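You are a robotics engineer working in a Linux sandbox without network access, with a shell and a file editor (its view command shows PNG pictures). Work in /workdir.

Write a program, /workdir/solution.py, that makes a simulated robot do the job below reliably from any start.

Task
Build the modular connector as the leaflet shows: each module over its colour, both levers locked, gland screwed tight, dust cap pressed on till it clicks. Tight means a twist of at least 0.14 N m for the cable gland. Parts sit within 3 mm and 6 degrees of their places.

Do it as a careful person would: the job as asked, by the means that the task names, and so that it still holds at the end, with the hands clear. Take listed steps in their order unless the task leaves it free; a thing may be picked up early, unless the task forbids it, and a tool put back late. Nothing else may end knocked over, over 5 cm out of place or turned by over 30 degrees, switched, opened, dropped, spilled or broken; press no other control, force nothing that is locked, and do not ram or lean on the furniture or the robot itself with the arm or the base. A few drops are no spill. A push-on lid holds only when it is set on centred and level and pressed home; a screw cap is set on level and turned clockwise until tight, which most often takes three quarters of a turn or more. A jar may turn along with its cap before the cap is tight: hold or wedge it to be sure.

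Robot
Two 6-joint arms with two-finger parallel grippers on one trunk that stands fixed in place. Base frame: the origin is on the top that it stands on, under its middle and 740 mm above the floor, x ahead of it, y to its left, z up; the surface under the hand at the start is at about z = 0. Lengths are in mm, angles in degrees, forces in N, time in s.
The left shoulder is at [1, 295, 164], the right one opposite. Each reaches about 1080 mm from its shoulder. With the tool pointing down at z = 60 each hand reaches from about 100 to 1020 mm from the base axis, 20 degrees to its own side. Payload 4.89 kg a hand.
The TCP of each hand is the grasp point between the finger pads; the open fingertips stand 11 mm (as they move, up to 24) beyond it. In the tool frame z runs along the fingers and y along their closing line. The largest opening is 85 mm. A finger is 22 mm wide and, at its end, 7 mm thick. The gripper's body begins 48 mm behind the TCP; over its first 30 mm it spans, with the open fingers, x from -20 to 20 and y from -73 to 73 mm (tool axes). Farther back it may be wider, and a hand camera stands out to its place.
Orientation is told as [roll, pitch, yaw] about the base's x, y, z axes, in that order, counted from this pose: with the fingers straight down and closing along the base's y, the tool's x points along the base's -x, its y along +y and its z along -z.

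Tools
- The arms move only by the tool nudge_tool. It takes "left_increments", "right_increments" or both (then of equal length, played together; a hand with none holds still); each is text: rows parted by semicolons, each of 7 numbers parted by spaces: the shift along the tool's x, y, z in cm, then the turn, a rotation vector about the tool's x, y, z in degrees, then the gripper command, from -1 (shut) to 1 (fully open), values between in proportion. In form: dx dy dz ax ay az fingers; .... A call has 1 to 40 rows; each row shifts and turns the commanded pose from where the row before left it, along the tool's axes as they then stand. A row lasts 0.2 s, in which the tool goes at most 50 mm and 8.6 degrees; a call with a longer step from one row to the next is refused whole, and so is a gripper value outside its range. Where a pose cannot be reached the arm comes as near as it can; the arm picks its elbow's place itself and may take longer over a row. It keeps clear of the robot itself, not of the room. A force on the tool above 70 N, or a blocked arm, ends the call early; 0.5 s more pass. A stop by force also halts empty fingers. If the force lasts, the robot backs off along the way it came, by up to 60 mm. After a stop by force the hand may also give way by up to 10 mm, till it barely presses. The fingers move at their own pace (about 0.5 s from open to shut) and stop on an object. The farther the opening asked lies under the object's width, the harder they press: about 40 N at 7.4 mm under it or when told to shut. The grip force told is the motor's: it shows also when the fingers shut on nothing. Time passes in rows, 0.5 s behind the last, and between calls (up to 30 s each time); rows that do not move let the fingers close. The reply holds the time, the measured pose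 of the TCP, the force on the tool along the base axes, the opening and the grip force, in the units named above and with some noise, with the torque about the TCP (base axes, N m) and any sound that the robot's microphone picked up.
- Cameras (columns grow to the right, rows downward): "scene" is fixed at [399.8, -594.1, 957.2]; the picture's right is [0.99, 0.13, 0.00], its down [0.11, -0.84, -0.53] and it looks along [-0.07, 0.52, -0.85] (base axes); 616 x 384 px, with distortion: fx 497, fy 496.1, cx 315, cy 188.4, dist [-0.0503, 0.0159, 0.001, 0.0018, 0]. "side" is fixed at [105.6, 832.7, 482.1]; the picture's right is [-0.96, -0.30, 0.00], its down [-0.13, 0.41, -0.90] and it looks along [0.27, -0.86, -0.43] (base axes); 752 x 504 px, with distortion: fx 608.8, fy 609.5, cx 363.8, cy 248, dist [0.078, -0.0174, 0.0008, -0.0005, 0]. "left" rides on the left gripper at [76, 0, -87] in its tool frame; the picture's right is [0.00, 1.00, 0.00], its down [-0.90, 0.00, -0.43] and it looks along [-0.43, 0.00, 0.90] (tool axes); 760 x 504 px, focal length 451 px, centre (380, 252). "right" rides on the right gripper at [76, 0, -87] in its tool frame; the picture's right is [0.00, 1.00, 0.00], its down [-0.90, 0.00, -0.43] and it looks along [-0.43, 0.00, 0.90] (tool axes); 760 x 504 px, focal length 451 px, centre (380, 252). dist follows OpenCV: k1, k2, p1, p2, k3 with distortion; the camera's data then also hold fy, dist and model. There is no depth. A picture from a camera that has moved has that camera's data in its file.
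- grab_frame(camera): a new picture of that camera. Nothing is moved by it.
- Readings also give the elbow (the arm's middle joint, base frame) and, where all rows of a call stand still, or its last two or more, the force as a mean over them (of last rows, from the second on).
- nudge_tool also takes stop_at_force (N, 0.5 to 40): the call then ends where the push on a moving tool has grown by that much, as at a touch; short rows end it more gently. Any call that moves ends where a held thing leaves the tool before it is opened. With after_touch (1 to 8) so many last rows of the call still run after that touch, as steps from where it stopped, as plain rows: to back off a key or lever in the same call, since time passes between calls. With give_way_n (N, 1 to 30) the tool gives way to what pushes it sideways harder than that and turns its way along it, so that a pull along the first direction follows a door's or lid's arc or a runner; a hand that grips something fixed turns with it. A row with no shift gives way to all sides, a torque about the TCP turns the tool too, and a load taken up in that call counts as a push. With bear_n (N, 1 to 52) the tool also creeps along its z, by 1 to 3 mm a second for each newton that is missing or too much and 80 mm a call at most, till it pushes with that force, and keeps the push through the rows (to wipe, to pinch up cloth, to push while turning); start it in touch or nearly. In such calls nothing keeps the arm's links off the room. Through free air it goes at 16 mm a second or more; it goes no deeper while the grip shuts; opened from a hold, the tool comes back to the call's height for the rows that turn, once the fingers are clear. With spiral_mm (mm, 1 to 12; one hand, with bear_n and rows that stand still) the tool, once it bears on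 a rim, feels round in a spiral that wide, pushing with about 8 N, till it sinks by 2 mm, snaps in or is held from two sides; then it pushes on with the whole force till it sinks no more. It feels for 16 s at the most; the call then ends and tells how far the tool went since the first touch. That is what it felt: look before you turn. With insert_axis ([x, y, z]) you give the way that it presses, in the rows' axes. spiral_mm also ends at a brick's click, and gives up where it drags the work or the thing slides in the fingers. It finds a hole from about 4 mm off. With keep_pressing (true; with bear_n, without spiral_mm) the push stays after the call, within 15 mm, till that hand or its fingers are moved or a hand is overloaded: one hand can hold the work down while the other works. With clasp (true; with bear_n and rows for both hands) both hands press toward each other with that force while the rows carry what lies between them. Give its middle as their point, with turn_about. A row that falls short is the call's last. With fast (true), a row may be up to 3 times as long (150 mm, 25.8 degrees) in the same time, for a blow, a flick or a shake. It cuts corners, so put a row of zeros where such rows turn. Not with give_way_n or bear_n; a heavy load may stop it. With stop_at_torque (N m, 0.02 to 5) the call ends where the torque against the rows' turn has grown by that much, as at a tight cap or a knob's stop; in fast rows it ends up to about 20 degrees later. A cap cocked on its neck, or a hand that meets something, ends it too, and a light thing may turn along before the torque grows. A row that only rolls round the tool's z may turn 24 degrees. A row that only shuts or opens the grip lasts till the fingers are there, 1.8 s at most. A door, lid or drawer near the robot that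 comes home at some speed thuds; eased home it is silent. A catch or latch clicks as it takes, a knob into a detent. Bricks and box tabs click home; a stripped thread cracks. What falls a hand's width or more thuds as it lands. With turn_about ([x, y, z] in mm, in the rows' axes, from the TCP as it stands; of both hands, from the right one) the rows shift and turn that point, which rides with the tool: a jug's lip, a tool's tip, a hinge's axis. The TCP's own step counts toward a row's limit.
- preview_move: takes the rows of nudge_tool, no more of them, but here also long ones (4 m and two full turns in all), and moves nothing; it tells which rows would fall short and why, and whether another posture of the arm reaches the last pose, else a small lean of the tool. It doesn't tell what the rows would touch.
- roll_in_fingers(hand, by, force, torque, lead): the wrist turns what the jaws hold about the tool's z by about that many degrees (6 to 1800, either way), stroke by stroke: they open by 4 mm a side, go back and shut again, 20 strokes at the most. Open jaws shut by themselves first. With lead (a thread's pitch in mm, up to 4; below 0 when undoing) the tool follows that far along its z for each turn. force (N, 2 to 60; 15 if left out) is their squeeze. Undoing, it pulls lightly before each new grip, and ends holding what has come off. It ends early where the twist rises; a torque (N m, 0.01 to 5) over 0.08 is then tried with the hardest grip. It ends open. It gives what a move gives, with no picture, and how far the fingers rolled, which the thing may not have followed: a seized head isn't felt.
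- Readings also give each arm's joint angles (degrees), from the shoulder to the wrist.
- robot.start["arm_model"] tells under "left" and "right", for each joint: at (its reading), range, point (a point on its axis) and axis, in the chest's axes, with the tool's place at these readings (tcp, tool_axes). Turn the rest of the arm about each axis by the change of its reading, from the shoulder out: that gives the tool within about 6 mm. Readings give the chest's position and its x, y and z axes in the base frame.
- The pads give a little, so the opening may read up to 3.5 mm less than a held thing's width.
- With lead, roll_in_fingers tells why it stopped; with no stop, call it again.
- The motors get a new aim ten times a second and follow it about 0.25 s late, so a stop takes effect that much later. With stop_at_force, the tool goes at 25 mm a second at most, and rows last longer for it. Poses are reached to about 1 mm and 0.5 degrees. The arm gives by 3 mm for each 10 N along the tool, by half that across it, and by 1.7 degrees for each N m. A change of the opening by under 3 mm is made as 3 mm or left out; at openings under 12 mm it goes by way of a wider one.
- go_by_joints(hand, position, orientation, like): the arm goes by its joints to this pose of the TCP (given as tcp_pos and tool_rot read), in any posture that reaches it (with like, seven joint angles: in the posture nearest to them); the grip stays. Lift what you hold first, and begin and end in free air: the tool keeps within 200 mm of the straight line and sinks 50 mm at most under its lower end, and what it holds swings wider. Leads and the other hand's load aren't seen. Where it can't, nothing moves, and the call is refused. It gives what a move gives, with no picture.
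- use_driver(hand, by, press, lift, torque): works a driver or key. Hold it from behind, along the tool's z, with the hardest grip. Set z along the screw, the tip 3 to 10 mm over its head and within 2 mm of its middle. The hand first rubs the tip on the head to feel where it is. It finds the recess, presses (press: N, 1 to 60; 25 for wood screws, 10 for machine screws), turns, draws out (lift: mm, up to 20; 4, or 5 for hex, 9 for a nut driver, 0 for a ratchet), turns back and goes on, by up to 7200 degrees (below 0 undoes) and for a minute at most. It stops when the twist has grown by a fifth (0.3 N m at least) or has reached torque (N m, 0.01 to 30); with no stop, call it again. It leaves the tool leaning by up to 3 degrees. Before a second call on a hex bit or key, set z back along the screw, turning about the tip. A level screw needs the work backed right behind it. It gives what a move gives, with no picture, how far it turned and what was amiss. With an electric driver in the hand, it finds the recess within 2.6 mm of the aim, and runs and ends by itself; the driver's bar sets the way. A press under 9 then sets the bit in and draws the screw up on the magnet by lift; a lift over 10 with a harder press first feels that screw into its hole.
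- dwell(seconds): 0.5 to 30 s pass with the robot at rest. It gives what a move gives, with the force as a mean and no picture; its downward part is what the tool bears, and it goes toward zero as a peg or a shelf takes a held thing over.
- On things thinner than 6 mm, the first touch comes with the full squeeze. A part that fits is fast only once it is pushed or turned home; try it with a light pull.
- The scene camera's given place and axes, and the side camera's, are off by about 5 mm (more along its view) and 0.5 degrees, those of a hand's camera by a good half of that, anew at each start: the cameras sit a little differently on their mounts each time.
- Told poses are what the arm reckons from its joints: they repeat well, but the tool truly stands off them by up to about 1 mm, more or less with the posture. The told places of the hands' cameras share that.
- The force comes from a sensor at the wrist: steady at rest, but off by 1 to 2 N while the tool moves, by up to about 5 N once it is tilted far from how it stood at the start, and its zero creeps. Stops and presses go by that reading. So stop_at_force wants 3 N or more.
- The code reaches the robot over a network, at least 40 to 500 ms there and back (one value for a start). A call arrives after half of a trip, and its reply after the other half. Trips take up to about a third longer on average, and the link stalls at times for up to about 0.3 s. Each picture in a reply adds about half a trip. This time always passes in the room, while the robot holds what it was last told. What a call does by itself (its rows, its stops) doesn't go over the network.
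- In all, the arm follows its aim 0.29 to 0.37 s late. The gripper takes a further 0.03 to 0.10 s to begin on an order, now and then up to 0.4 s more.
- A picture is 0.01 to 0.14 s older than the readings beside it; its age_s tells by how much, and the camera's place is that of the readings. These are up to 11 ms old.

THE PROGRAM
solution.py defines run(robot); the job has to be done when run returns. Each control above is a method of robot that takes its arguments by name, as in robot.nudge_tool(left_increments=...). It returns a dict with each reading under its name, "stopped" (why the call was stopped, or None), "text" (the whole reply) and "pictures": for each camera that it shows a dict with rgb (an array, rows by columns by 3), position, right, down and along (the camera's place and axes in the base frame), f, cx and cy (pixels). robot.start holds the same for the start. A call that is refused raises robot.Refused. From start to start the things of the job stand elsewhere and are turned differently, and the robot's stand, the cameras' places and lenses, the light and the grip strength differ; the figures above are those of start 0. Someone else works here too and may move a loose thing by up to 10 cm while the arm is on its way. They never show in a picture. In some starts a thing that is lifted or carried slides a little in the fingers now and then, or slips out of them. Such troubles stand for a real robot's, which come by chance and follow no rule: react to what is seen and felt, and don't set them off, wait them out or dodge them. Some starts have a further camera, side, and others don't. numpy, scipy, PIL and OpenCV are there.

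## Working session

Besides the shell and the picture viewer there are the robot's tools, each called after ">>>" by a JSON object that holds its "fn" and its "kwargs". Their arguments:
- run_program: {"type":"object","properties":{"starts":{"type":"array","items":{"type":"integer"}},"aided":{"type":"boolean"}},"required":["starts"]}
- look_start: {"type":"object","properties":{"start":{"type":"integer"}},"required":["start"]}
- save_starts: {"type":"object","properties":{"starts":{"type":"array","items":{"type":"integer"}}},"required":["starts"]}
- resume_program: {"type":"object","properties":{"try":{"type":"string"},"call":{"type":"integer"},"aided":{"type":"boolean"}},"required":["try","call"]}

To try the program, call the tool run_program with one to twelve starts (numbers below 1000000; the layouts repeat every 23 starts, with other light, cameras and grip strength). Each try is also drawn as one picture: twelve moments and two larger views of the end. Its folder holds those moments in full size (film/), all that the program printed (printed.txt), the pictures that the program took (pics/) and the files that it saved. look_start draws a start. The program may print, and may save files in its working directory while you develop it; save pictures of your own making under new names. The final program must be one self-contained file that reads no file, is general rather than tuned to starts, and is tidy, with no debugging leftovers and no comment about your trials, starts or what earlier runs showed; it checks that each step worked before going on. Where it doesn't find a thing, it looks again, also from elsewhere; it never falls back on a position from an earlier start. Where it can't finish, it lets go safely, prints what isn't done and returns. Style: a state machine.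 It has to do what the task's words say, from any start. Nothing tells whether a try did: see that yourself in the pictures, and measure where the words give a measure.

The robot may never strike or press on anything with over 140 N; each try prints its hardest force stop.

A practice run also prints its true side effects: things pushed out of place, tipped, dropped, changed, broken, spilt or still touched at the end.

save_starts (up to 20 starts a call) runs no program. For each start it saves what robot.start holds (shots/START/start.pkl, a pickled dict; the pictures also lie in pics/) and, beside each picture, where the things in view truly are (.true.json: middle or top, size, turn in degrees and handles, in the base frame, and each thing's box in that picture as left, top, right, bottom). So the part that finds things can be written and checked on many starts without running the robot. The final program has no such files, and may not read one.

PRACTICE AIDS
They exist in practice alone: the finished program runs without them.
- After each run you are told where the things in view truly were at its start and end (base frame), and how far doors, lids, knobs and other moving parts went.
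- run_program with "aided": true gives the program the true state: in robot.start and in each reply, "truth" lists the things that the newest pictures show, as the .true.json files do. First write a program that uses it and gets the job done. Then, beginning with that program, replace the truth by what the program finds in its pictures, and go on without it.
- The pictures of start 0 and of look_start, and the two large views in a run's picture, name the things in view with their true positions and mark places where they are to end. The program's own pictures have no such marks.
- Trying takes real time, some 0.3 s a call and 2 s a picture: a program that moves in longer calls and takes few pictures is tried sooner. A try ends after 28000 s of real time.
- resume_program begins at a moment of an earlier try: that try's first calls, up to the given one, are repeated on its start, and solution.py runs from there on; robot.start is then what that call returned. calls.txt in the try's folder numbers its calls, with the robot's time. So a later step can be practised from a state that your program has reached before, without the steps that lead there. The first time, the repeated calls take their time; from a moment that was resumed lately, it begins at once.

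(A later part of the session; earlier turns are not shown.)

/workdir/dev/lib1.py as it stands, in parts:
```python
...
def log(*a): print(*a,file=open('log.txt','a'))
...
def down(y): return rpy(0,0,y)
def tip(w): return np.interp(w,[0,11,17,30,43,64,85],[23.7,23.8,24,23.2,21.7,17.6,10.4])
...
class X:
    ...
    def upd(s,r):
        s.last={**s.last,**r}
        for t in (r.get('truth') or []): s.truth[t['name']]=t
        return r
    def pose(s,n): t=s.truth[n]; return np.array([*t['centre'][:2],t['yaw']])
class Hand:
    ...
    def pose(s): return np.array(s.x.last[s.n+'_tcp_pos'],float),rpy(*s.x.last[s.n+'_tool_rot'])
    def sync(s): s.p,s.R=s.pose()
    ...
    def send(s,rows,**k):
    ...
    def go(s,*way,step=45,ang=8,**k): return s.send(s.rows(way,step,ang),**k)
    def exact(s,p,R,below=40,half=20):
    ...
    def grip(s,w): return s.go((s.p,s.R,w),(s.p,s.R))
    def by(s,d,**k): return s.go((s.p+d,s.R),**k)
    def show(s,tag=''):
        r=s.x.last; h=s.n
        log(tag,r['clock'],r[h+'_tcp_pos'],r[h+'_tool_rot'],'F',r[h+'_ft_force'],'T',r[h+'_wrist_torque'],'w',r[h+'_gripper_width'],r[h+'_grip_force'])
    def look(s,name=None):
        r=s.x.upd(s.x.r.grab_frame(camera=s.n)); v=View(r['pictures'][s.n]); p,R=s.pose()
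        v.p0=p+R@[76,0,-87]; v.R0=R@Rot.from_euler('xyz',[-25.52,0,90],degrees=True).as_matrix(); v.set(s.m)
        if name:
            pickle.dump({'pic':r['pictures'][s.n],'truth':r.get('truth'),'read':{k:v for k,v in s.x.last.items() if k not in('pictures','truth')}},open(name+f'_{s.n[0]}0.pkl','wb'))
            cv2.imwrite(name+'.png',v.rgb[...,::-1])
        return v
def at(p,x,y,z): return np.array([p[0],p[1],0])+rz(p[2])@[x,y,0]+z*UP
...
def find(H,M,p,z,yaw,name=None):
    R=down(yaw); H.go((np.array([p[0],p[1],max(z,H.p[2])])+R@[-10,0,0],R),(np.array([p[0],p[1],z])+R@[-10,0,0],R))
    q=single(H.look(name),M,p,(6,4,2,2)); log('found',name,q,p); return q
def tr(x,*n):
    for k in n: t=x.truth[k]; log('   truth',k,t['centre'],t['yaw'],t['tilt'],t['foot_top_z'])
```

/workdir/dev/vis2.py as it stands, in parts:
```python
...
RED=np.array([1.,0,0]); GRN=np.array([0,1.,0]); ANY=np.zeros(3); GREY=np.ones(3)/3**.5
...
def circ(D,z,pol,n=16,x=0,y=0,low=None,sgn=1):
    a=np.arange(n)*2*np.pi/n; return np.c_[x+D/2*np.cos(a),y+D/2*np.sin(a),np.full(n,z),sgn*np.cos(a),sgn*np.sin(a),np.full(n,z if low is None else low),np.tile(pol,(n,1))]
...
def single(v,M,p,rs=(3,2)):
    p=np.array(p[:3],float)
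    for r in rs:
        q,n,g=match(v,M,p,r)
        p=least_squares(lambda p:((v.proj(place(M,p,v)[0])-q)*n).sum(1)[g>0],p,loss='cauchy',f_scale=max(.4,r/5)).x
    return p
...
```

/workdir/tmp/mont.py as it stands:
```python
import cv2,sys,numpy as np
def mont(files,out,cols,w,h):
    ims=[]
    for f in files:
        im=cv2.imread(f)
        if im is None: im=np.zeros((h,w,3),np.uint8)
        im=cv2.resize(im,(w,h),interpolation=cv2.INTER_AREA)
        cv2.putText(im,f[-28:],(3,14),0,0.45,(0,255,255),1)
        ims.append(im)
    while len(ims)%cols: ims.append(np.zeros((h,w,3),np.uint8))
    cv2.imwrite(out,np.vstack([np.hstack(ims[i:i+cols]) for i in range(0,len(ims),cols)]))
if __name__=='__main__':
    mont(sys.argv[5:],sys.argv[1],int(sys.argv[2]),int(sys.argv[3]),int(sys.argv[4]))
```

```bash
cd /workdir && R=runs/018_start0; cat $R/log.txt | cut -c1-300; cat $R/printed.txt | tail;  python3 tmp/mont.py tmp/m.png 3 507 336 tmp/m2.png $R/gl1.png $R/hood_on.png $R/gl2.png $R/gl3.png $R/gt5.png; tail -2 $R/calls.txt
```

```text
found gland [258.01 353.21   0.52] (258, 354, 0)
   exact 3 [ 0.09 -0.01  0.18] 0.21 [[-0.5, -0.8, -0.7, -0.5], [0.1, 0.2, -0.1, 0.1]]
gripped 494.3 [258.1, 353.1, 45.7] [0.2, -0.2, 115.1] F [-0.6, -0.5, 2.6] T [-0.03, -0.05, 0.04] w 32.3 39.8
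lifted 496.7 [258.0, 352.9, 175.4] [0.2, -0.2, 115.1] F [-0.4, 0.2, -1.0] T [-0.05, -0.08, -0.01] w 32.3 39.6
   truth cable gland [258.0, 353.0, 153.0] -65.0 0 [130.0, 176.0]
[238.63 -84.09 -63.07]
   exact 2 [ 0.07 -0.11 -0.12] 0.27 [[0.8, 0.4, 0.5], [-0.2, 0.1, -0.2]]
   STOP stopped in row 6 (right hand): the force on the tool changed
touch 45.323076923076925 509.5 [238.7, -84.2, 139.6] [0.1, 0.2, 110.0] F [-0.2, 0.0, 0.3] T [0.0, 0.0, 0.03] w 32.3 39.3
   truth cable gland [239.0, -84.0, 117.0] -71.0 0 [94.0, 140.0]
   truth connector hood [239.0, -84.0, 69.0] -63.0 0 [40.0, 98.0]
turn 0 511.9 [239.0, -83.8, 139.4] [0.1, 0.3, 90.2] F [-2.1, -2.4, 14.5] T [-0.09, 0.31, 0.04] w 32.3 39.8
turn 1 514.1 [239.2, -83.6, 139.3] [0.0, 0.2, 70.1] F [-2.1, -2.5, 14.5] T [-0.03, 0.24, 0.08] w 32.3 39.8
turn 2 516.3 [239.6, -83.4, 139.2] [0.1, 0.1, 50.0] F [-1.7, -2.3, 14.2] T [-0.06, 0.11, 0.05] w 32.3 39.3
   truth cable gland [239.0, -83.0, 116.0] -131.0 0 [93.0, 140.0]
   truth connector hood [239.0, -83.0, 69.0] -63.0 0 [40.0, 98.0]
turn 3 518.7 [239.7, -83.4, 139.1] [0.0, 0.0, 30.1] F [-2.7, -1.8, 17.0] T [-0.17, 0.04, 0.05] w 32.3 39.9
turn 4 520.9 [239.6, -83.4, 139.0] [-0.1, -0.2, 10.0] F [-1.6, -0.6, 12.7] T [-0.06, -0.02, 0.05] w 32.3 39.6
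turn 5 523.1 [239.5, -83.4, 138.9] [-0.2, -0.3, -10.1] F [-0.7, -2.1, 15.8] T [-0.06, -0.05, 0.07] w 32.3 39.9
   truth cable gland [239.0, -83.0, 116.0] 169.0 0 [93.0, 139.0]
   truth connector hood [239.0, -83.0, 69.0] -63.0 0 [40.0, 98.0]
turn 6 525.6 [239.7, -83.4, 138.8] [-0.2, -0.3, -29.7] F [-2.3, -2.1, 16.5] T [-0.13, 0.09, 0.06] w 32.3 40.1
turn 7 527.8 [239.4, -83.5, 138.8] [0.0, -0.2, -50.1] F [-0.3, -1.7, 12.9] T [-0.11, 0.02, 0.04] w 32.3 39.9
turn 8 530.0 [239.4, -83.6, 138.9] [0.0, -0.1, -70.1] F [-2.7, 0.9, 13.6] T [-0.11, 0.1, 0.07] w 32.3 39.7
   truth cable gland [239.0, -83.0, 116.0] 109.0 0 [93.0, 139.0]
   truth connector hood [239.0, -83.0, 69.0] -63.0 0 [40.0, 98.0]
turn 9 532.4 [239.4, -83.5, 138.8] [-0.1, -0.1, -90.0] F [-1.7, -1.8, 13.7] T [-0.13, 0.12, 0.06] w 32.3 39.6
turn 10 534.7 [239.4, -83.5, 138.7] [0.0, 0.0, -110.0] F [-1.5, -0.2, 15.7] T [-0.1, 0.05, 0.06] w 32.3 39.9
turn 11 536.9 [239.5, -83.5, 138.6] [0.0, 0.2, -129.8] F [-3.2, 0.5, 16.6] T [-0.16, 0.06, 0.05] w 32.3 39.2
   truth cable gland [240.0, -83.0, 116.0] 49.0 0 [92.0, 139.0]
   truth connector hood [240.0, -83.0, 69.0] -63.0 0 [40.0, 98.0]
   EXTRA {'right hand out of reach, approached as far as the arm can': 'row 1 (row 1: joint 6 at its end (1 is at the shoulder); short by 0.0 mm and 1.0 degrees)'}
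turn 12 538.1 [239.5, -83.6, 138.6] [0.0, 0.3, -134.0] F [-3.4, 0.9, 13.8] T [-0.15, 0.03, 0.06] w 32.3 39.1
   EXTRA {'right hand out of reach, approached as far as the arm can': 'row 1 (row 1: joint 6 at its end (1 is at the shoulder); short by 0.0 mm and 5.0 degrees)'}
turn 13 539.1 [240.9, -84.6, 138.7] [-0.3, 0.2, -134.5] F [-5.4, 5.6, 13.4] T [-0.15, -0.1, 0.05] w 32.3 39.8
397 538.1 s nudge_tool
398 539.1 s nudge_tool
```

View /workdir/tmp/m.png

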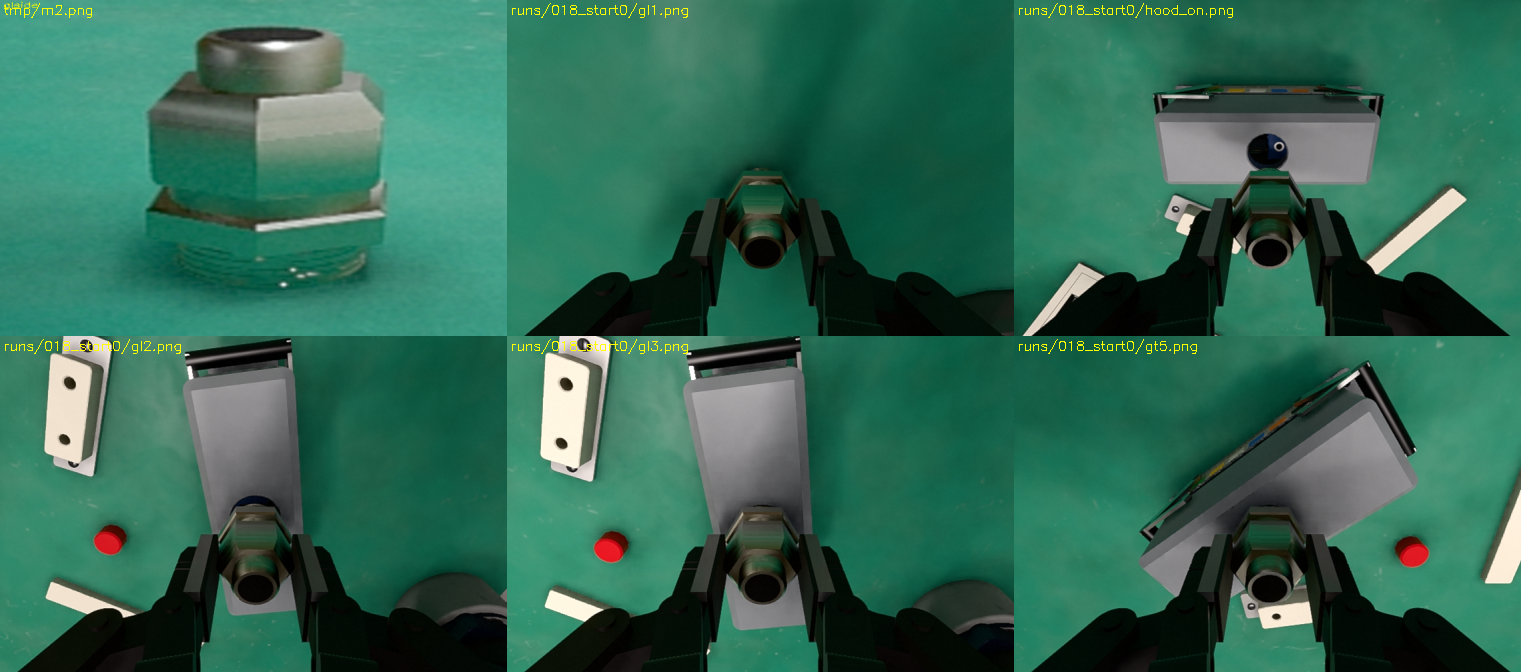

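```bash
cd /workdir && cat > dev/e14.py <<'E'
def run(robot):
    x=X(robot); L,R=x.L,x.R; H=R
    H.grip(50); H.go((H.p+[0,0,1],down(-60))); H.go((H.p,down(46))); H.look('r0'); tr(x,'cable gland','connector hood')
    for i in range(3):
        r=x.upd(robot.roll_in_fingers(hand='right',by=720,force=30,torque=.3,lead=1.5)); H.show('roll'); log(r['text'].split('chest axes')[1]); H.sync(); H.g=(r['right_gripper_width']-42.7)/42.5
        H.look(f'r{i+1}'); tr(x,'cable gland','connector hood','base housing')
        if 'no stop' not in r['text']: break
    H.grip(0); H.show('regrip')
    for i in range(8):
        r=H.send([[0,0,0,0,0,2,-1]]*1+[[0,0,0,0,0,0,-1]]*4); H.show(f'turn {i}')
        if abs(r['right_wrist_torque'][2])>.35: break
    H.look('r9'); tr(x,'cable gland','connector hood','base housing')
    H.grip(60); H.by([0,0,70]); H.sync()
    H.go(((330,20,210),down(0)))
    c=find(H,circ(24,14.5,-RED,32),(336,26,0),100,0,'cap'); c[2]=0
    G=down(0); zg=4+tip(24)
    H.go((at(c,0,0,zg+40),G,45)); H.exact(at(c,0,0,zg+20),G); H.by([0,0,-20],step=10); H.look('c0'); H.grip(0); H.show('gripped'); H.look('c1')
    H.by([0,0,170],step=20); H.show('lifted'); tr(x,'dust cap')
    g=np.array([*x.pose('cable gland')[:2],0]); G=down(27); H.go((at(g,0,0,215)+G@[-25,0,0],G),step=30)
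    g=single(H.look('gl_on'),circ(13.5,138,GRN,32),g,(6,4,2,2)); log(g)
    H.go((at(g,0,0,zg+150),G)); H.exact(at(g,0,0,zg+145),G); H.look('c2')
    r=H.by([0,0,-25],step=3,stop_at_force=5); H.show(f'touch {zg}'); H.look('c3'); tr(x,'cable gland','dust cap')
    for n in (10,15,20,25,30,40,48):
        r=H.send([[0,0,0,0,0,0,-1]]*6,bear_n=n); H.show(f'press {n}'); log(r['text'].split('chest axes')[1])
    H.look('c4'); tr(x,'cable gland','dust cap')
    H.grip(50); H.by([0,0,60]); H.look('c5')
E
cat dev/lib1.py dev/vis2.py dev/e14.py > solution.py
```

```text
(no output)
```

>>> {"fn": "resume_program", "kwargs": {"try": "018_start0", "call": 395, "aided": true}}

```text
start 0: the program ran to its end; ended at 660 s after 49 calls; force stops 0; side effects: none; picture: runs/019_start0/film.png
truly, at the start (base frame, mm): base housing middle [238.0, -80.0, 17.0], turned -64.0 degrees; module frame middle [275.0, 238.0, 13.0], turned -96.0 degrees; guide pin middle [375.0, -60.0, 29.0], turned -90.0 degrees; guide bush middle [375.0, -100.0, 25.0], turned -90.0 degrees; power module middle [381.0, -190.0, 18.0], turned -110.0 degrees; pin module middle [240.0, -255.0, 18.0], turned -104.0 degrees; air module middle [242.0, -341.0, 18.0], turned -83.0 degrees; signal module middle [177.0, -339.0, 18.0], turned -58.0 degrees; control module middle [306.0, -308.0, 18.0], turned -86.0 degrees; earth module middle [355.0, -244.0, 18.0], turned -89.0 degrees; profile gasket middle [304.0, 118.0, 11.0], turned -10.0 degrees; connector hood middle [421.0, 249.0, 29.0], turned -68.0 degrees; cable gland middle [258.0, 354.0, 23.0], turned -65.0 degrees; dust cap middle [336.0, 26.0, 7.0], turned -87.0 degrees; leaflet middle [641.0, -18.0, 133.0], turned -103.0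 degrees; parts carton middle [695.0, -420.0, 75.0], turned -92.0 degrees
truly, at the end (base frame, mm): base housing middle [239.0, -83.0, 17.0], turned -63.0 degrees; signal module middle [177.0, -339.0, 18.0], turned -58.0 degrees; control module middle [251.0, -107.0, 47.0], turned -64.0 degrees; earth module middle [259.0, -122.0, 47.0], turned -63.0 degrees; profile gasket middle [240.0, -83.0, 37.0], turned -63.0 degrees; connector hood middle [240.0, -83.0, 69.0], turned -63.0 degrees; cable gland middle [240.0, -83.0, 113.0], turned 35.0 degrees; dust cap middle [240.0, -83.0, 136.0], turned -59.0 degrees; right locking lever middle [271.0, -147.0, 48.0], turned to 52.0 degrees (shut 0.0, open 52.0); left locking lever middle [207.0, -19.0, 48.0], turned to 52.0 degrees (shut 0.0, open 52.0); gasket rest middle [304.0, 118.0, 4.0], turned -10.0 degrees; leaflet middle [641.0, -18.0, 133.0], turned -103.0 degrees
truly, parts that move: right locking lever turns from 0 (shut) to 52 (open) degrees: 52 at the start, 52 to 52 on the way, 52 at the end; left locking lever turns from 0 (shut) to 52 (open) degrees: 52 at the start, 52 to 52 on the way, 52 at the end
```

```bash
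cd /workdir && R=runs/019_start0; cat $R/log.txt | cut -c1-400; cat $R/printed.txt | tail;  python3 tmp/mont.py tmp/m.png 3 507 336 $R/r9.png $R/c1.png $R/gl_on.png $R/c3.png $R/c4.png $R/c5.png; tail -2 $R/calls.txt
```

```text
   truth cable gland [239.0, -83.0, 116.0] 49.0 0 [93.0, 139.0]
   truth connector hood [239.0, -83.0, 69.0] -63.0 0 [40.0, 98.0]
roll 599.8 [240.2, -83.7, 131.8] [-0.5, 0.8, 46.2] F [-0.4, 0.4, 0.0] T [-0.08, -0.07, 0.01] w 48.0 0.1
: [[1.0, 0.0, 0.0], [0.0, 1.0, 0.0], [0.0, 0.0, 1.0]]
fingers rolled: 720.0
strokes: 6
   truth cable gland [240.0, -84.0, 113.0] 50.0 0 [90.0, 136.0]
   truth connector hood [240.0, -84.0, 69.0] -63.0 0 [40.0, 98.0]
   truth base housing [239.0, -83.0, 17.0] -63.0 0 [0.0, 34.0]
regrip 602.1 [240.2, -83.7, 132.1] [-0.5, 0.7, 46.2] F [-0.3, 0.3, 0.3] T [-0.08, -0.05, -0.01] w 32.3 39.5
turn 0 603.9 [240.2, -83.7, 132.1] [-0.5, 0.7, 44.2] F [-0.4, 0.2, 0.4] T [-0.06, -0.09, 0.03] w 32.3 39.3
turn 1 605.7 [240.0, -83.8, 132.0] [-0.5, 0.6, 42.1] F [-0.4, 0.0, -0.1] T [0.01, -0.07, 0.05] w 32.3 39.2
turn 2 607.5 [240.1, -83.8, 132.0] [-0.5, 0.6, 40.1] F [0.0, 0.3, -0.3] T [-0.03, -0.02, 0.07] w 32.3 39.8
turn 3 609.3 [240.1, -83.8, 132.0] [-0.5, 0.6, 38.0] F [-0.2, 0.0, 0.3] T [-0.01, -0.03, 0.04] w 32.3 39.7
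turn 4 611.3 [240.1, -83.8, 132.0] [-0.5, 0.6, 35.9] F [0.3, 0.1, 0.6] T [-0.04, 0.04, 0.03] w 32.3 39.8
turn 5 613.1 [240.0, -83.8, 132.0] [-0.5, 0.5, 33.9] F [0.2, 0.4, 0.4] T [-0.04, -0.01, 0.05] w 32.3 39.9
turn 6 614.9 [240.0, -83.8, 132.0] [-0.5, 0.6, 31.8] F [-0.4, 0.1, 0.5] T [-0.03, -0.05, 0.05] w 32.3 39.9
turn 7 616.7 [239.8, -83.8, 132.0] [-0.6, 0.6, 29.9] F [0.0, -0.3, -0.2] T [0.22, 0.06, 0.03] w 32.3 39.5
   truth cable gland [239.0, -84.0, 113.0] 34.0 0 [90.0, 136.0]
   truth connector hood [239.0, -84.0, 69.0] -64.0 0 [40.0, 98.0]
   truth base housing [239.0, -83.0, 17.0] -63.0 0 [0.0, 34.0]
found cap [335.75  25.    -0.09] (336, 26, 0)
   exact 3 [-0.25 -0.2   0.03] 0.3 [[0.3, 0.5, 0.1, 0.0], [0.2, -0.2, -0.4, -0.3]]
gripped 632.2 [335.6, 24.7, 27.3] [0.2, 0.2, -0.1] F [-0.4, 0.4, 0.7] T [-0.1, -0.07, 0.02] w 24.0 39.2
lifted 635.1 [335.4, 24.6, 197.4] [0.2, 0.2, -0.1] F [0.1, -0.4, 0.0] T [0.05, -0.02, 0.01] w 24.0 39.5
   truth dust cap [336.0, 25.0, 178.0] -87.0 0 [170.0, 185.0]
[239.19 -84.73  42.14]
   exact 0 [ 0.01 -0.07  0.33] 0.04 [[0.0], [-0.1]]
   STOP stopped in row 9 (right hand): the force on the tool changed
touch 27.569230769230767 642.1 [239.4, -84.7, 155.9] [0.1, -0.1, 27.0] F [-0.3, 0.2, 1.4] T [-0.01, -0.02, 0.04] w 24.0 39.6
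   truth cable gland [239.0, -84.0, 113.0] 34.0 0 [90.0, 136.0]
   truth dust cap [240.0, -84.0, 136.0] -60.0 0 [129.0, 144.0]
press 10 644.4 [239.2, -84.9, 155.7] [0.1, -0.3, 27.0] F [0.1, 0.7, 10.8] T [-0.02, 0.01, 0.04] w 24.0 39.6
: [[1.0, 0.0, 0.0001], [0.0, 1.0, 0.0], [-0.0001, 0.0, 1.0]]
press 15 646.4 [239.3, -84.3, 155.6] [0.0, -0.4, 26.9] F [0.1, -0.8, 15.6] T [-0.07, 0.0, 0.03] w 24.0 40.1
: [[1.0, 0.0, 0.0001], [0.0, 1.0, 0.0], [-0.0001, 0.0, 1.0]]
   EXTRA {'heard': 'snap'}
press 20 648.4 [239.7, -84.4, 154.5] [0.1, -0.3, 27.0] F [-1.0, -0.2, 18.9] T [-0.05, 0.03, 0.04] w 24.0 40.2
: [[1.0, 0.0, 0.0001], [0.0, 1.0, -0.0001], [-0.0001, 0.0001, 1.0]]
heard: snap
press 25 650.4 [239.9, -84.4, 154.4] [0.1, -0.4, 26.9] F [-1.7, -0.4, 26.0] T [-0.12, 0.05, 0.0] w 24.0 39.4
: [[1.0, 0.0, 0.0002], [0.0, 1.0, -0.0001], [-0.0002, 0.0001, 1.0]]
press 30 652.4 [240.1, -84.0, 153.9] [0.2, -0.5, 27.0] F [-2.3, -1.0, 31.0] T [-0.06, 0.02, 0.03] w 24.0 39.9
: [[1.0, 0.0, 0.0003], [0.0, 1.0, -0.0001], [-0.0003, 0.0001, 1.0]]
press 40 654.4 [240.3, -84.0, 150.3] [0.1, -0.7, 27.0] F [-1.4, -2.1, 38.6] T [-0.13, 0.04, 0.07] w 24.0 39.9
: [[1.0, 0.0, 0.0003], [0.0, 1.0, -0.0001], [-0.0003, 0.0001, 1.0]]
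press 48 656.4 [240.5, -83.7, 150.0] [0.1, -0.7, 27.0] F [-2.5, -3.7, 46.9] T [-0.16, 0.09, 0.08] w 24.0 40.1
: [[1.0, 0.0, 0.0004], [0.0, 1.0, -0.0001], [-0.0004, 0.0001, 1.0]]
   truth cable gland [241.0, -83.0, 112.0] 35.0 0 [89.0, 136.0]
   truth dust cap [241.0, -83.0, 135.0] -59.0 0 [127.0, 142.0]
   EXTRA {'heard': 'pop'}
443 660.0 s nudge_tool
444 660.1 s grab_frame
```

View /workdir/tmp/m.png

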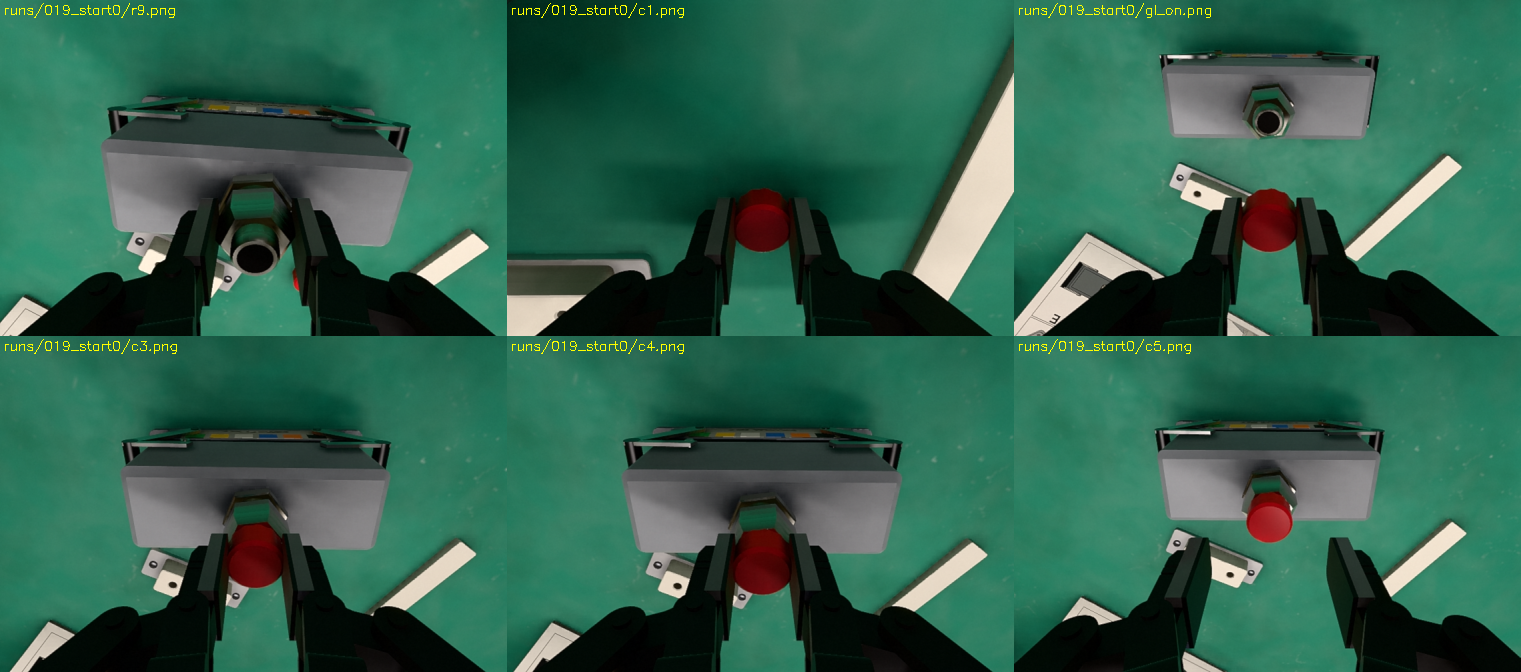

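```bash
cd /workdir && grep -n roll runs/019_start0/calls.txt; cat > dev/e14.py <<'E'
def run(robot):
    x=X(robot); L,R=x.L,x.R; H=R
    H.g=(48-42.7)/42.5
    for i in range(3):
        r=x.upd(robot.roll_in_fingers(hand='right',by=720,force=30,torque=.3,lead=1.5)); H.show('roll'); log(r['text'].split('chest axes')[1]); H.sync(); H.g=(r['right_gripper_width']-42.7)/42.5
        H.look(f'r{i+1}'); tr(x,'cable gland','connector hood','base housing')
        if r['fingers rolled']<700: break
    H.grip(0); H.show('regrip')
    for i in range(8):
        r=H.send([[0,0,0,0,0,2,-1]]*1+[[0,0,0,0,0,0,-1]]*4); H.show(f'turn {i}')
        if abs(r['right_wrist_torque'][2])>.35: break
    H.look('r9'); tr(x,'cable gland','connector hood','base housing')
    H.grip(60); H.by([0,0,70]); H.sync()
    H.go(((330,20,210),down(0)))
    c=find(H,circ(24,14.5,-RED,32),(336,26,0),100,0,'cap'); c[2]=0
    G=down(0); zg=5+tip(24)
    H.go((at(c,0,0,zg+40),G,45)); H.exact(at(c,0,0,zg+20),G); H.by([0,0,-20],step=10); H.grip(0); H.show('gripped')
    H.by([0,0,170],step=20); H.show('lifted'); tr(x,'dust cap')
    g=np.array([*x.pose('cable gland')[:2],0]); G=down(27); H.go((at(g,0,0,215)+G@[-25,0,0],G),step=30)
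    g=single(H.look('gl_on'),circ(13.5,135.5,GRN,32),g,(6,4,2,2)); log(g)
    H.go((at(g,0,0,zg+150),G)); H.exact(at(g,0,0,zg+145),G); H.look('c2')
    r=H.by([0,0,-25],step=3,stop_at_force=5); H.show(f'touch {zg}'); H.look('c3'); tr(x,'cable gland','dust cap')
    H.grip(45); H.by([0,0,20]); H.grip(0); H.by([0,0,-20],step=3,stop_at_force=5); H.show('top')
    for n in (10,15,20,25,30,40,48):
        r=H.send([[0,0,0,0,0,0,-1]]*6,bear_n=n); H.show(f'press {n}')
    x.upd(robot.dwell(seconds=1)); H.show('after'); H.grip(0); H.show('zero rows')
    H.look('c4'); tr(x,'cable gland','dust cap')
    H.by([0,0,60]); H.show('up'); H.look('c5'); tr(x,'cable gland','dust cap')
E
cat dev/lib1.py dev/vis2.py dev/e14.py > solution.py
```

```text
400:400 599.8 s roll_in_fingers
```

>>> {"fn": "resume_program", "kwargs": {"try": "019_start0", "call": 400, "aided": true}}

```text
start 0: the program ran to its end; ended at 689 s after 45 calls; force stops 0; side effects: none; picture: runs/020_start0/film.png
truly, at the start (base frame, mm): base housing middle [238.0, -80.0, 17.0], turned -64.0 degrees; module frame middle [275.0, 238.0, 13.0], turned -96.0 degrees; guide pin middle [375.0, -60.0, 29.0], turned -90.0 degrees; guide bush middle [375.0, -100.0, 25.0], turned -90.0 degrees; power module middle [381.0, -190.0, 18.0], turned -110.0 degrees; pin module middle [240.0, -255.0, 18.0], turned -104.0 degrees; air module middle [242.0, -341.0, 18.0], turned -83.0 degrees; signal module middle [177.0, -339.0, 18.0], turned -58.0 degrees; control module middle [306.0, -308.0, 18.0], turned -86.0 degrees; earth module middle [355.0, -244.0, 18.0], turned -89.0 degrees; profile gasket middle [304.0, 118.0, 11.0], turned -10.0 degrees; connector hood middle [421.0, 249.0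, 29.0], turned -68.0 degrees; cable gland middle [258.0, 354.0, 23.0], turned -65.0 degrees; dust cap middle [336.0, 26.0, 7.0], turned -87.0 degrees; leaflet middle [641.0, -18.0, 133.0], turned -103.0 degrees; parts carton middle [695.0, -420.0, 75.0], turned -92.0 degrees
truly, at the end (base frame, mm): base housing middle [239.0, -84.0, 17.0], turned -129.0 degrees; signal module middle [177.0, -339.0, 18.0], turned -58.0 degrees; profile gasket middle [240.0, -83.0, 37.0], turned -130.0 degrees; connector hood middle [240.0, -83.0, 69.0], turned -130.0 degrees; cable gland middle [240.0, -83.0, 112.0], turned -137.0 degrees; dust cap middle [240.0, -83.0, 135.0], turned -60.0 degrees; right locking lever middle [194.0, -139.0, 48.0], turned to 52.0 degrees (shut 0.0, open 52.0); left locking lever middle [284.0, -28.0, 48.0], turned to 52.0 degrees (shut 0.0, open 52.0); gasket rest middle [304.0, 118.0, 4.0], turned -10.0 degrees; leaflet middle [641.0, -18.0, 133.0], turned -103.0 degrees
truly, parts that move: right locking lever turns from 0 (shut) to 52 (open) degrees: 52 at the start, 52 to 52 on the way, 52 at the end; left locking lever turns from 0 (shut) to 52 (open) degrees: 52 at the start, 52 to 52 on the way, 52 at the end
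```

```bash
cd /workdir && R=runs/020_start0; cat $R/log.txt | cut -c1-400; cat $R/printed.txt | tail; tail -2 $R/calls.txt
```

```text
roll 627.2 [239.4, -84.0, 131.7] [-0.7, 0.4, 28.3] F [0.3, 0.6, 0.4] T [-0.08, 0.05, 0.04] w 48.0 0.1
: [[1.0, 0.0, 0.0], [0.0, 1.0, 0.0], [0.0, 0.0, 1.0]]
fingers rolled: 198.0
strokes: 4
stopped: the twist at the wrist rose to the torque asked for
   truth cable gland [239.0, -84.0, 112.0] -123.0 0 [89.0, 136.0]
   truth connector hood [239.0, -84.0, 69.0] -115.0 0 [40.0, 98.0]
   truth base housing [239.0, -84.0, 17.0] -115.0 0 [0.0, 34.0]
regrip 628.9 [239.4, -84.0, 131.9] [-0.7, 0.4, 28.3] F [-0.2, 0.2, 0.6] T [-0.02, 0.01, 0.03] w 28.2 39.5
turn 0 630.7 [239.4, -84.0, 131.9] [-0.7, 0.4, 26.7] F [0.0, 0.0, 0.2] T [0.02, 0.03, 0.27] w 28.2 39.2
turn 1 632.5 [239.3, -84.0, 131.9] [-0.6, 0.4, 24.6] F [-0.7, 0.3, 0.4] T [-0.02, -0.07, 0.31] w 28.2 39.5
turn 2 634.3 [239.3, -83.9, 131.9] [-0.6, 0.4, 22.6] F [-0.4, 0.4, 0.1] T [-0.06, -0.05, 0.32] w 28.2 39.5
turn 3 636.1 [239.3, -83.8, 131.9] [-0.6, 0.4, 20.7] F [-0.2, 0.0, 0.1] T [-0.01, -0.03, 0.29] w 28.2 39.5
turn 4 637.9 [239.2, -83.8, 131.9] [-0.6, 0.4, 18.7] F [-0.1, 0.0, 0.2] T [0.01, -0.01, 0.3] w 28.2 39.3
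turn 5 639.7 [239.1, -83.9, 131.9] [-0.7, 0.4, 16.6] F [0.5, 0.2, 0.2] T [-0.06, 0.08, 0.3] w 28.2 39.8
turn 6 641.5 [238.9, -83.9, 131.9] [-0.7, 0.3, 14.8] F [-0.2, -0.6, 0.6] T [-0.06, 0.13, 0.32] w 28.2 39.4
turn 7 643.3 [239.0, -84.2, 131.9] [-0.6, 0.4, 12.7] F [-0.1, 0.0, 0.5] T [0.04, 0.08, 0.31] w 28.2 39.1
   truth cable gland [238.0, -84.0, 112.0] -138.0 0 [89.0, 136.0]
   truth connector hood [238.0, -84.0, 69.0] -130.0 0 [40.0, 98.0]
   truth base housing [238.0, -84.0, 17.0] -129.0 0 [0.0, 34.0]
found cap [335.61  25.06  -0.07] (336, 26, 0)
   exact 0 [-0.11 -0.06 -0.17] 0.19 [[-0.1], [-0.1]]
gripped 655.1 [335.8, 25.0, 28.7] [-0.1, -0.3, 0.1] F [-0.8, 0.3, 0.8] T [-0.04, -0.1, 0.02] w 24.0 40.4
lifted 657.7 [335.7, 25.1, 198.3] [0.0, 0.1, 0.1] F [-0.2, 0.5, 0.1] T [-0.09, -0.04, 0.01] w 24.0 40.1
   truth dust cap [335.0, 25.0, 177.0] -87.0 0 [170.0, 185.0]
[239.02 -84.66   1.31]
   exact 0 [ 0.08  0.06 -0.27] 0.21 [[0.1], [0.1]]
   STOP stopped in row 8 (right hand): the force on the tool changed
touch 28.569230769230767 664.4 [238.8, -84.8, 157.4] [0.1, -0.2, 27.1] F [-0.5, 0.4, 1.5] T [-0.01, -0.07, 0.05] w 24.0 40.3
   truth cable gland [238.0, -84.0, 112.0] -138.0 0 [89.0, 136.0]
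   truth dust cap [239.0, -84.0, 136.0] -60.0 0 [128.0, 143.0]
   STOP stopped in row 6 (right hand): the force on the tool changed
top 670.5 [239.1, -84.6, 166.4] [0.1, -0.2, 27.1] F [-0.4, 0.9, 1.6] T [-0.09, -0.1, 0.03] w 0.0 29.7
press 10 672.5 [239.4, -84.1, 166.0] [0.1, -0.2, 27.2] F [-1.9, -1.0, 11.2] T [-0.07, 0.0, 0.04] w 0.0 30.2
press 15 674.5 [239.9, -84.4, 166.0] [0.2, -0.2, 27.2] F [-2.3, 0.3, 13.9] T [-0.06, 0.01, 0.03] w 0.0 30.4
   EXTRA {'heard': 'snap'}
press 20 676.5 [239.6, -84.5, 164.8] [0.2, -0.2, 27.2] F [-3.5, -0.8, 19.7] T [-0.11, 0.15, 0.03] w 0.0 29.8
press 25 678.5 [239.6, -84.1, 164.7] [0.2, -0.4, 27.2] F [-1.7, -0.6, 23.5] T [-0.06, 0.02, 0.05] w 0.0 29.6
press 30 680.5 [239.8, -84.1, 164.6] [0.2, -0.4, 27.2] F [-3.3, -1.6, 31.5] T [-0.15, 0.08, 0.06] w 0.0 30.0
press 40 682.5 [239.9, -84.0, 164.4] [0.2, -0.4, 27.2] F [-5.2, -3.8, 42.4] T [-0.16, 0.15, 0.07] w 0.0 29.7
press 48 684.5 [240.2, -83.8, 164.3] [0.2, -0.4, 27.2] F [-6.2, -4.7, 47.7] T [-0.18, 0.15, 0.07] w 0.0 30.8
after 686.1 [240.3, -83.7, 164.4] [0.2, -0.4, 27.2] F [-5.7, -4.8, 47.8] T [-0.15, 0.19, 0.07] w 0.0 30.0
zero rows 687.3 [240.3, -83.7, 164.4] [0.2, -0.4, 27.2] F [-5.7, -4.5, 47.6] T [-0.16, 0.14, 0.08] w 0.0 30.0
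   truth cable gland [240.0, -83.0, 112.0] -137.0 0 [89.0, 135.0]
   truth dust cap [240.0, -83.0, 134.0] -60.0 0 [127.0, 141.0]
up 688.7 [239.3, -84.7, 206.5] [0.1, -0.2, 27.1] F [-0.6, 0.2, -0.4] T [-0.04, -0.08, 0.02] w 0.0 31.5
   truth cable gland [240.0, -83.0, 112.0] -137.0 0 [89.0, 136.0]
   truth dust cap [240.0, -83.0, 135.0] -60.0 0 [127.0, 142.0]
444 688.7 s nudge_tool
445 688.8 s grab_frame
```

```bash
cd /workdir && cat > dev/e15.py <<'E'
def run(robot):
    x=X(robot); L,R=x.L,x.R; H=R
    H.g=(48-42.7)/42.5
    H.go((H.p+[0,0,4],down(46+90))); H.grip(0); H.show('grip')
    Z=[0,0,0,0,0,0,-1]
    r=H.send([Z]*3+[[0,0,0,0,0,10,-1]]*9+[Z]*3,bear_n=20,stop_at_torque=.2); H.show('turn')
    for i in range(40):
        r=H.send([[0,0,0,0,0,3,-1]]+[Z]*3,bear_n=20); H.show(f'turn {i}')
        if abs(r['right_wrist_torque'][2])>.2: H.look(); tr(x,'cable gland','base housing')
        if x.truth['base housing']['yaw']<-70: break
E
cat dev/lib1.py dev/vis2.py dev/e15.py > solution.py
```

```text
(no output)
```

>>> {"fn": "resume_program", "kwargs": {"try": "019_start0", "call": 401, "aided": true}}

```text
start 0: the program ran to its end; ended at 631 s after 23 calls; force stops 0; side effects: mc gland is still touched; picture: runs/021_start0/film.png
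truly, at the start (base frame, mm): base housing middle [238.0, -80.0, 17.0], turned -64.0 degrees; module frame middle [275.0, 238.0, 13.0], turned -96.0 degrees; guide pin middle [375.0, -60.0, 29.0], turned -90.0 degrees; guide bush middle [375.0, -100.0, 25.0], turned -90.0 degrees; power module middle [381.0, -190.0, 18.0], turned -110.0 degrees; pin module middle [240.0, -255.0, 18.0], turned -104.0 degrees; air module middle [242.0, -341.0, 18.0], turned -83.0 degrees; signal module middle [177.0, -339.0, 18.0], turned -58.0 degrees; control module middle [306.0, -308.0, 18.0], turned -86.0 degrees; earth module middle [355.0, -244.0, 18.0], turned -89.0 degrees; profile gasket middle [304.0, 118.0, 11.0], turned -10.0 degrees; connector hood middle [421.0, 249.0, 29.0], turned -68.0 degrees; cable gland middle [258.0, 354.0, 23.0], turned -65.0 degrees; dust cap middle [336.0, 26.0, 7.0], turned -87.0 degrees; leaflet middle [641.0, -18.0, 133.0], turned -103.0 degrees; parts carton middle [695.0, -420.0, 75.0], turned -92.0 degrees
truly, at the end (base frame, mm): base housing middle [241.0, -82.0, 17.0], turned -72.0 degrees; signal module middle [177.0, -339.0, 18.0], turned -58.0 degrees; profile gasket middle [242.0, -82.0, 37.0], turned -72.0 degrees; connector hood middle [241.0, -82.0, 69.0], turned -73.0 degrees; cable gland middle [241.0, -82.0, 112.0], turned -80.0 degrees; dust cap middle [336.0, 26.0, 7.0], turned -87.0 degrees; right locking lever middle [264.0, -150.0, 48.0], turned to 52.0 degrees (shut 0.0, open 52.0); left locking lever middle [219.0, -14.0, 48.0], turned to 52.0 degrees (shut 0.0, open 52.0); gasket rest middle [304.0, 118.0, 4.0], turned -10.0 degrees; leaflet middle [641.0, -18.0, 133.0], turned -103.0 degrees
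truly, parts that move: right locking lever turns from 0 (shut) to 52 (open) degrees: 52 at the start, 52 to 52 on the way, 52 at the end; left locking lever turns from 0 (shut) to 52 (open) degrees: 52 at the start, 52 to 52 on the way, 52 at the end
```

```bash
cd /workdir && R=runs/021_start0; cat $R/log.txt | cut -c1-200; cat $R/printed.txt | tail; tail -2 $R/calls.txt
```

```text
grip 604.8 [239.9, -84.1, 135.6] [-0.3, 0.5, 135.9] F [-0.3, 0.3, 0.6] T [-0.05, -0.07, 0.01] w 28.5 39.6
turn 608.6 [240.2, -83.5, 134.8] [-0.5, -0.3, 45.8] F [-1.2, -3.0, 20.9] T [-0.2, 0.09, 0.06] w 28.2 39.8
turn 0 610.2 [240.1, -83.6, 134.8] [-0.4, -0.4, 42.8] F [-1.5, 0.4, 20.8] T [-0.19, 0.09, 0.1] w 28.2 39.2
turn 1 611.8 [240.1, -83.7, 134.8] [-0.4, -0.5, 39.9] F [-1.2, 0.4, 18.6] T [-0.11, 0.05, 0.12] w 28.2 39.7
turn 2 613.4 [240.4, -83.5, 134.8] [-0.3, -0.3, 37.1] F [-2.3, 0.1, 18.3] T [-0.17, -0.13, 0.14] w 28.2 39.9
turn 3 615.0 [240.2, -83.5, 134.8] [-0.4, -0.4, 34.1] F [-0.8, -2.7, 18.5] T [-0.12, 0.02, 0.17] w 28.2 39.4
turn 4 616.6 [240.1, -83.6, 134.7] [-0.4, -0.5, 31.2] F [-1.9, 0.0, 20.7] T [-0.17, 0.02, 0.18] w 28.2 40.2
turn 5 618.2 [240.1, -83.6, 134.7] [-0.3, -0.5, 28.3] F [-1.6, 0.3, 18.2] T [-0.1, -0.04, 0.2] w 28.2 40.0
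turn 6 619.8 [240.3, -83.4, 134.6] [-0.3, -0.4, 25.0] F [-4.2, -2.9, 21.9] T [-0.26, 0.03, 0.26] w 28.2 39.7
   truth cable gland [240.0, -83.0, 112.0] -65.0 0 [89.0, 135.0]
   truth base housing [239.0, -83.0, 17.0] -64.0 0 [0.0, 34.0]
turn 7 621.6 [240.2, -83.6, 134.6] [-0.2, -0.5, 22.2] F [-2.3, 0.4, 21.4] T [-0.22, 0.0, 0.26] w 28.2 40.1
   truth cable gland [240.0, -83.0, 112.0] -68.0 0 [89.0, 135.0]
   truth base housing [239.0, -83.0, 17.0] -64.0 0 [0.0, 34.0]
turn 8 623.4 [240.1, -83.7, 134.6] [-0.2, -0.6, 19.0] F [-1.4, 0.4, 18.2] T [-0.1, -0.07, 0.25] w 28.2 39.8
   truth cable gland [240.0, -83.0, 112.0] -71.0 0 [89.0, 135.0]
   truth base housing [239.0, -83.0, 17.0] -64.0 0 [0.0, 34.0]
turn 9 625.2 [240.6, -83.2, 134.4] [-0.1, -0.4, 17.0] F [-1.8, -0.8, 21.1] T [-0.14, 0.05, 0.69] w 28.5 39.6
   truth cable gland [241.0, -83.0, 112.0] -72.0 0 [89.0, 135.0]
   truth base housing [240.0, -82.0, 17.0] -64.0 0 [0.0, 34.0]
turn 10 627.0 [240.5, -83.2, 134.4] [-0.1, -0.6, 14.2] F [-1.5, -0.7, 20.8] T [-0.06, 0.01, 0.78] w 28.5 40.0
   truth cable gland [241.0, -83.0, 112.0] -75.0 0 [89.0, 135.0]
   truth base housing [240.0, -82.0, 17.0] -66.0 0 [0.0, 34.0]
turn 11 628.8 [241.0, -82.9, 134.5] [0.1, -0.4, 11.3] F [-1.3, -0.3, 20.7] T [-0.12, -0.11, 0.79] w 28.5 39.8
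   truth cable gland [241.0, -82.0, 112.0] -77.0 0 [89.0, 135.0]
   truth base housing [241.0, -82.0, 17.0] -69.0 0 [0.0, 34.0]
turn 12 630.5 [241.4, -82.9, 134.5] [0.1, -0.5, 8.1] F [-0.3, 0.3, 20.3] T [-0.16, -0.11, 0.84] w 28.5 40.3
   truth cable gland [241.0, -82.0, 112.0] -80.0 0 [89.0, 135.0]
   truth base housing [241.0, -82.0, 17.0] -72.0 0 [0.0, 34.0]
423 630.5 s nudge_tool
424 630.7 s grab_frame
```

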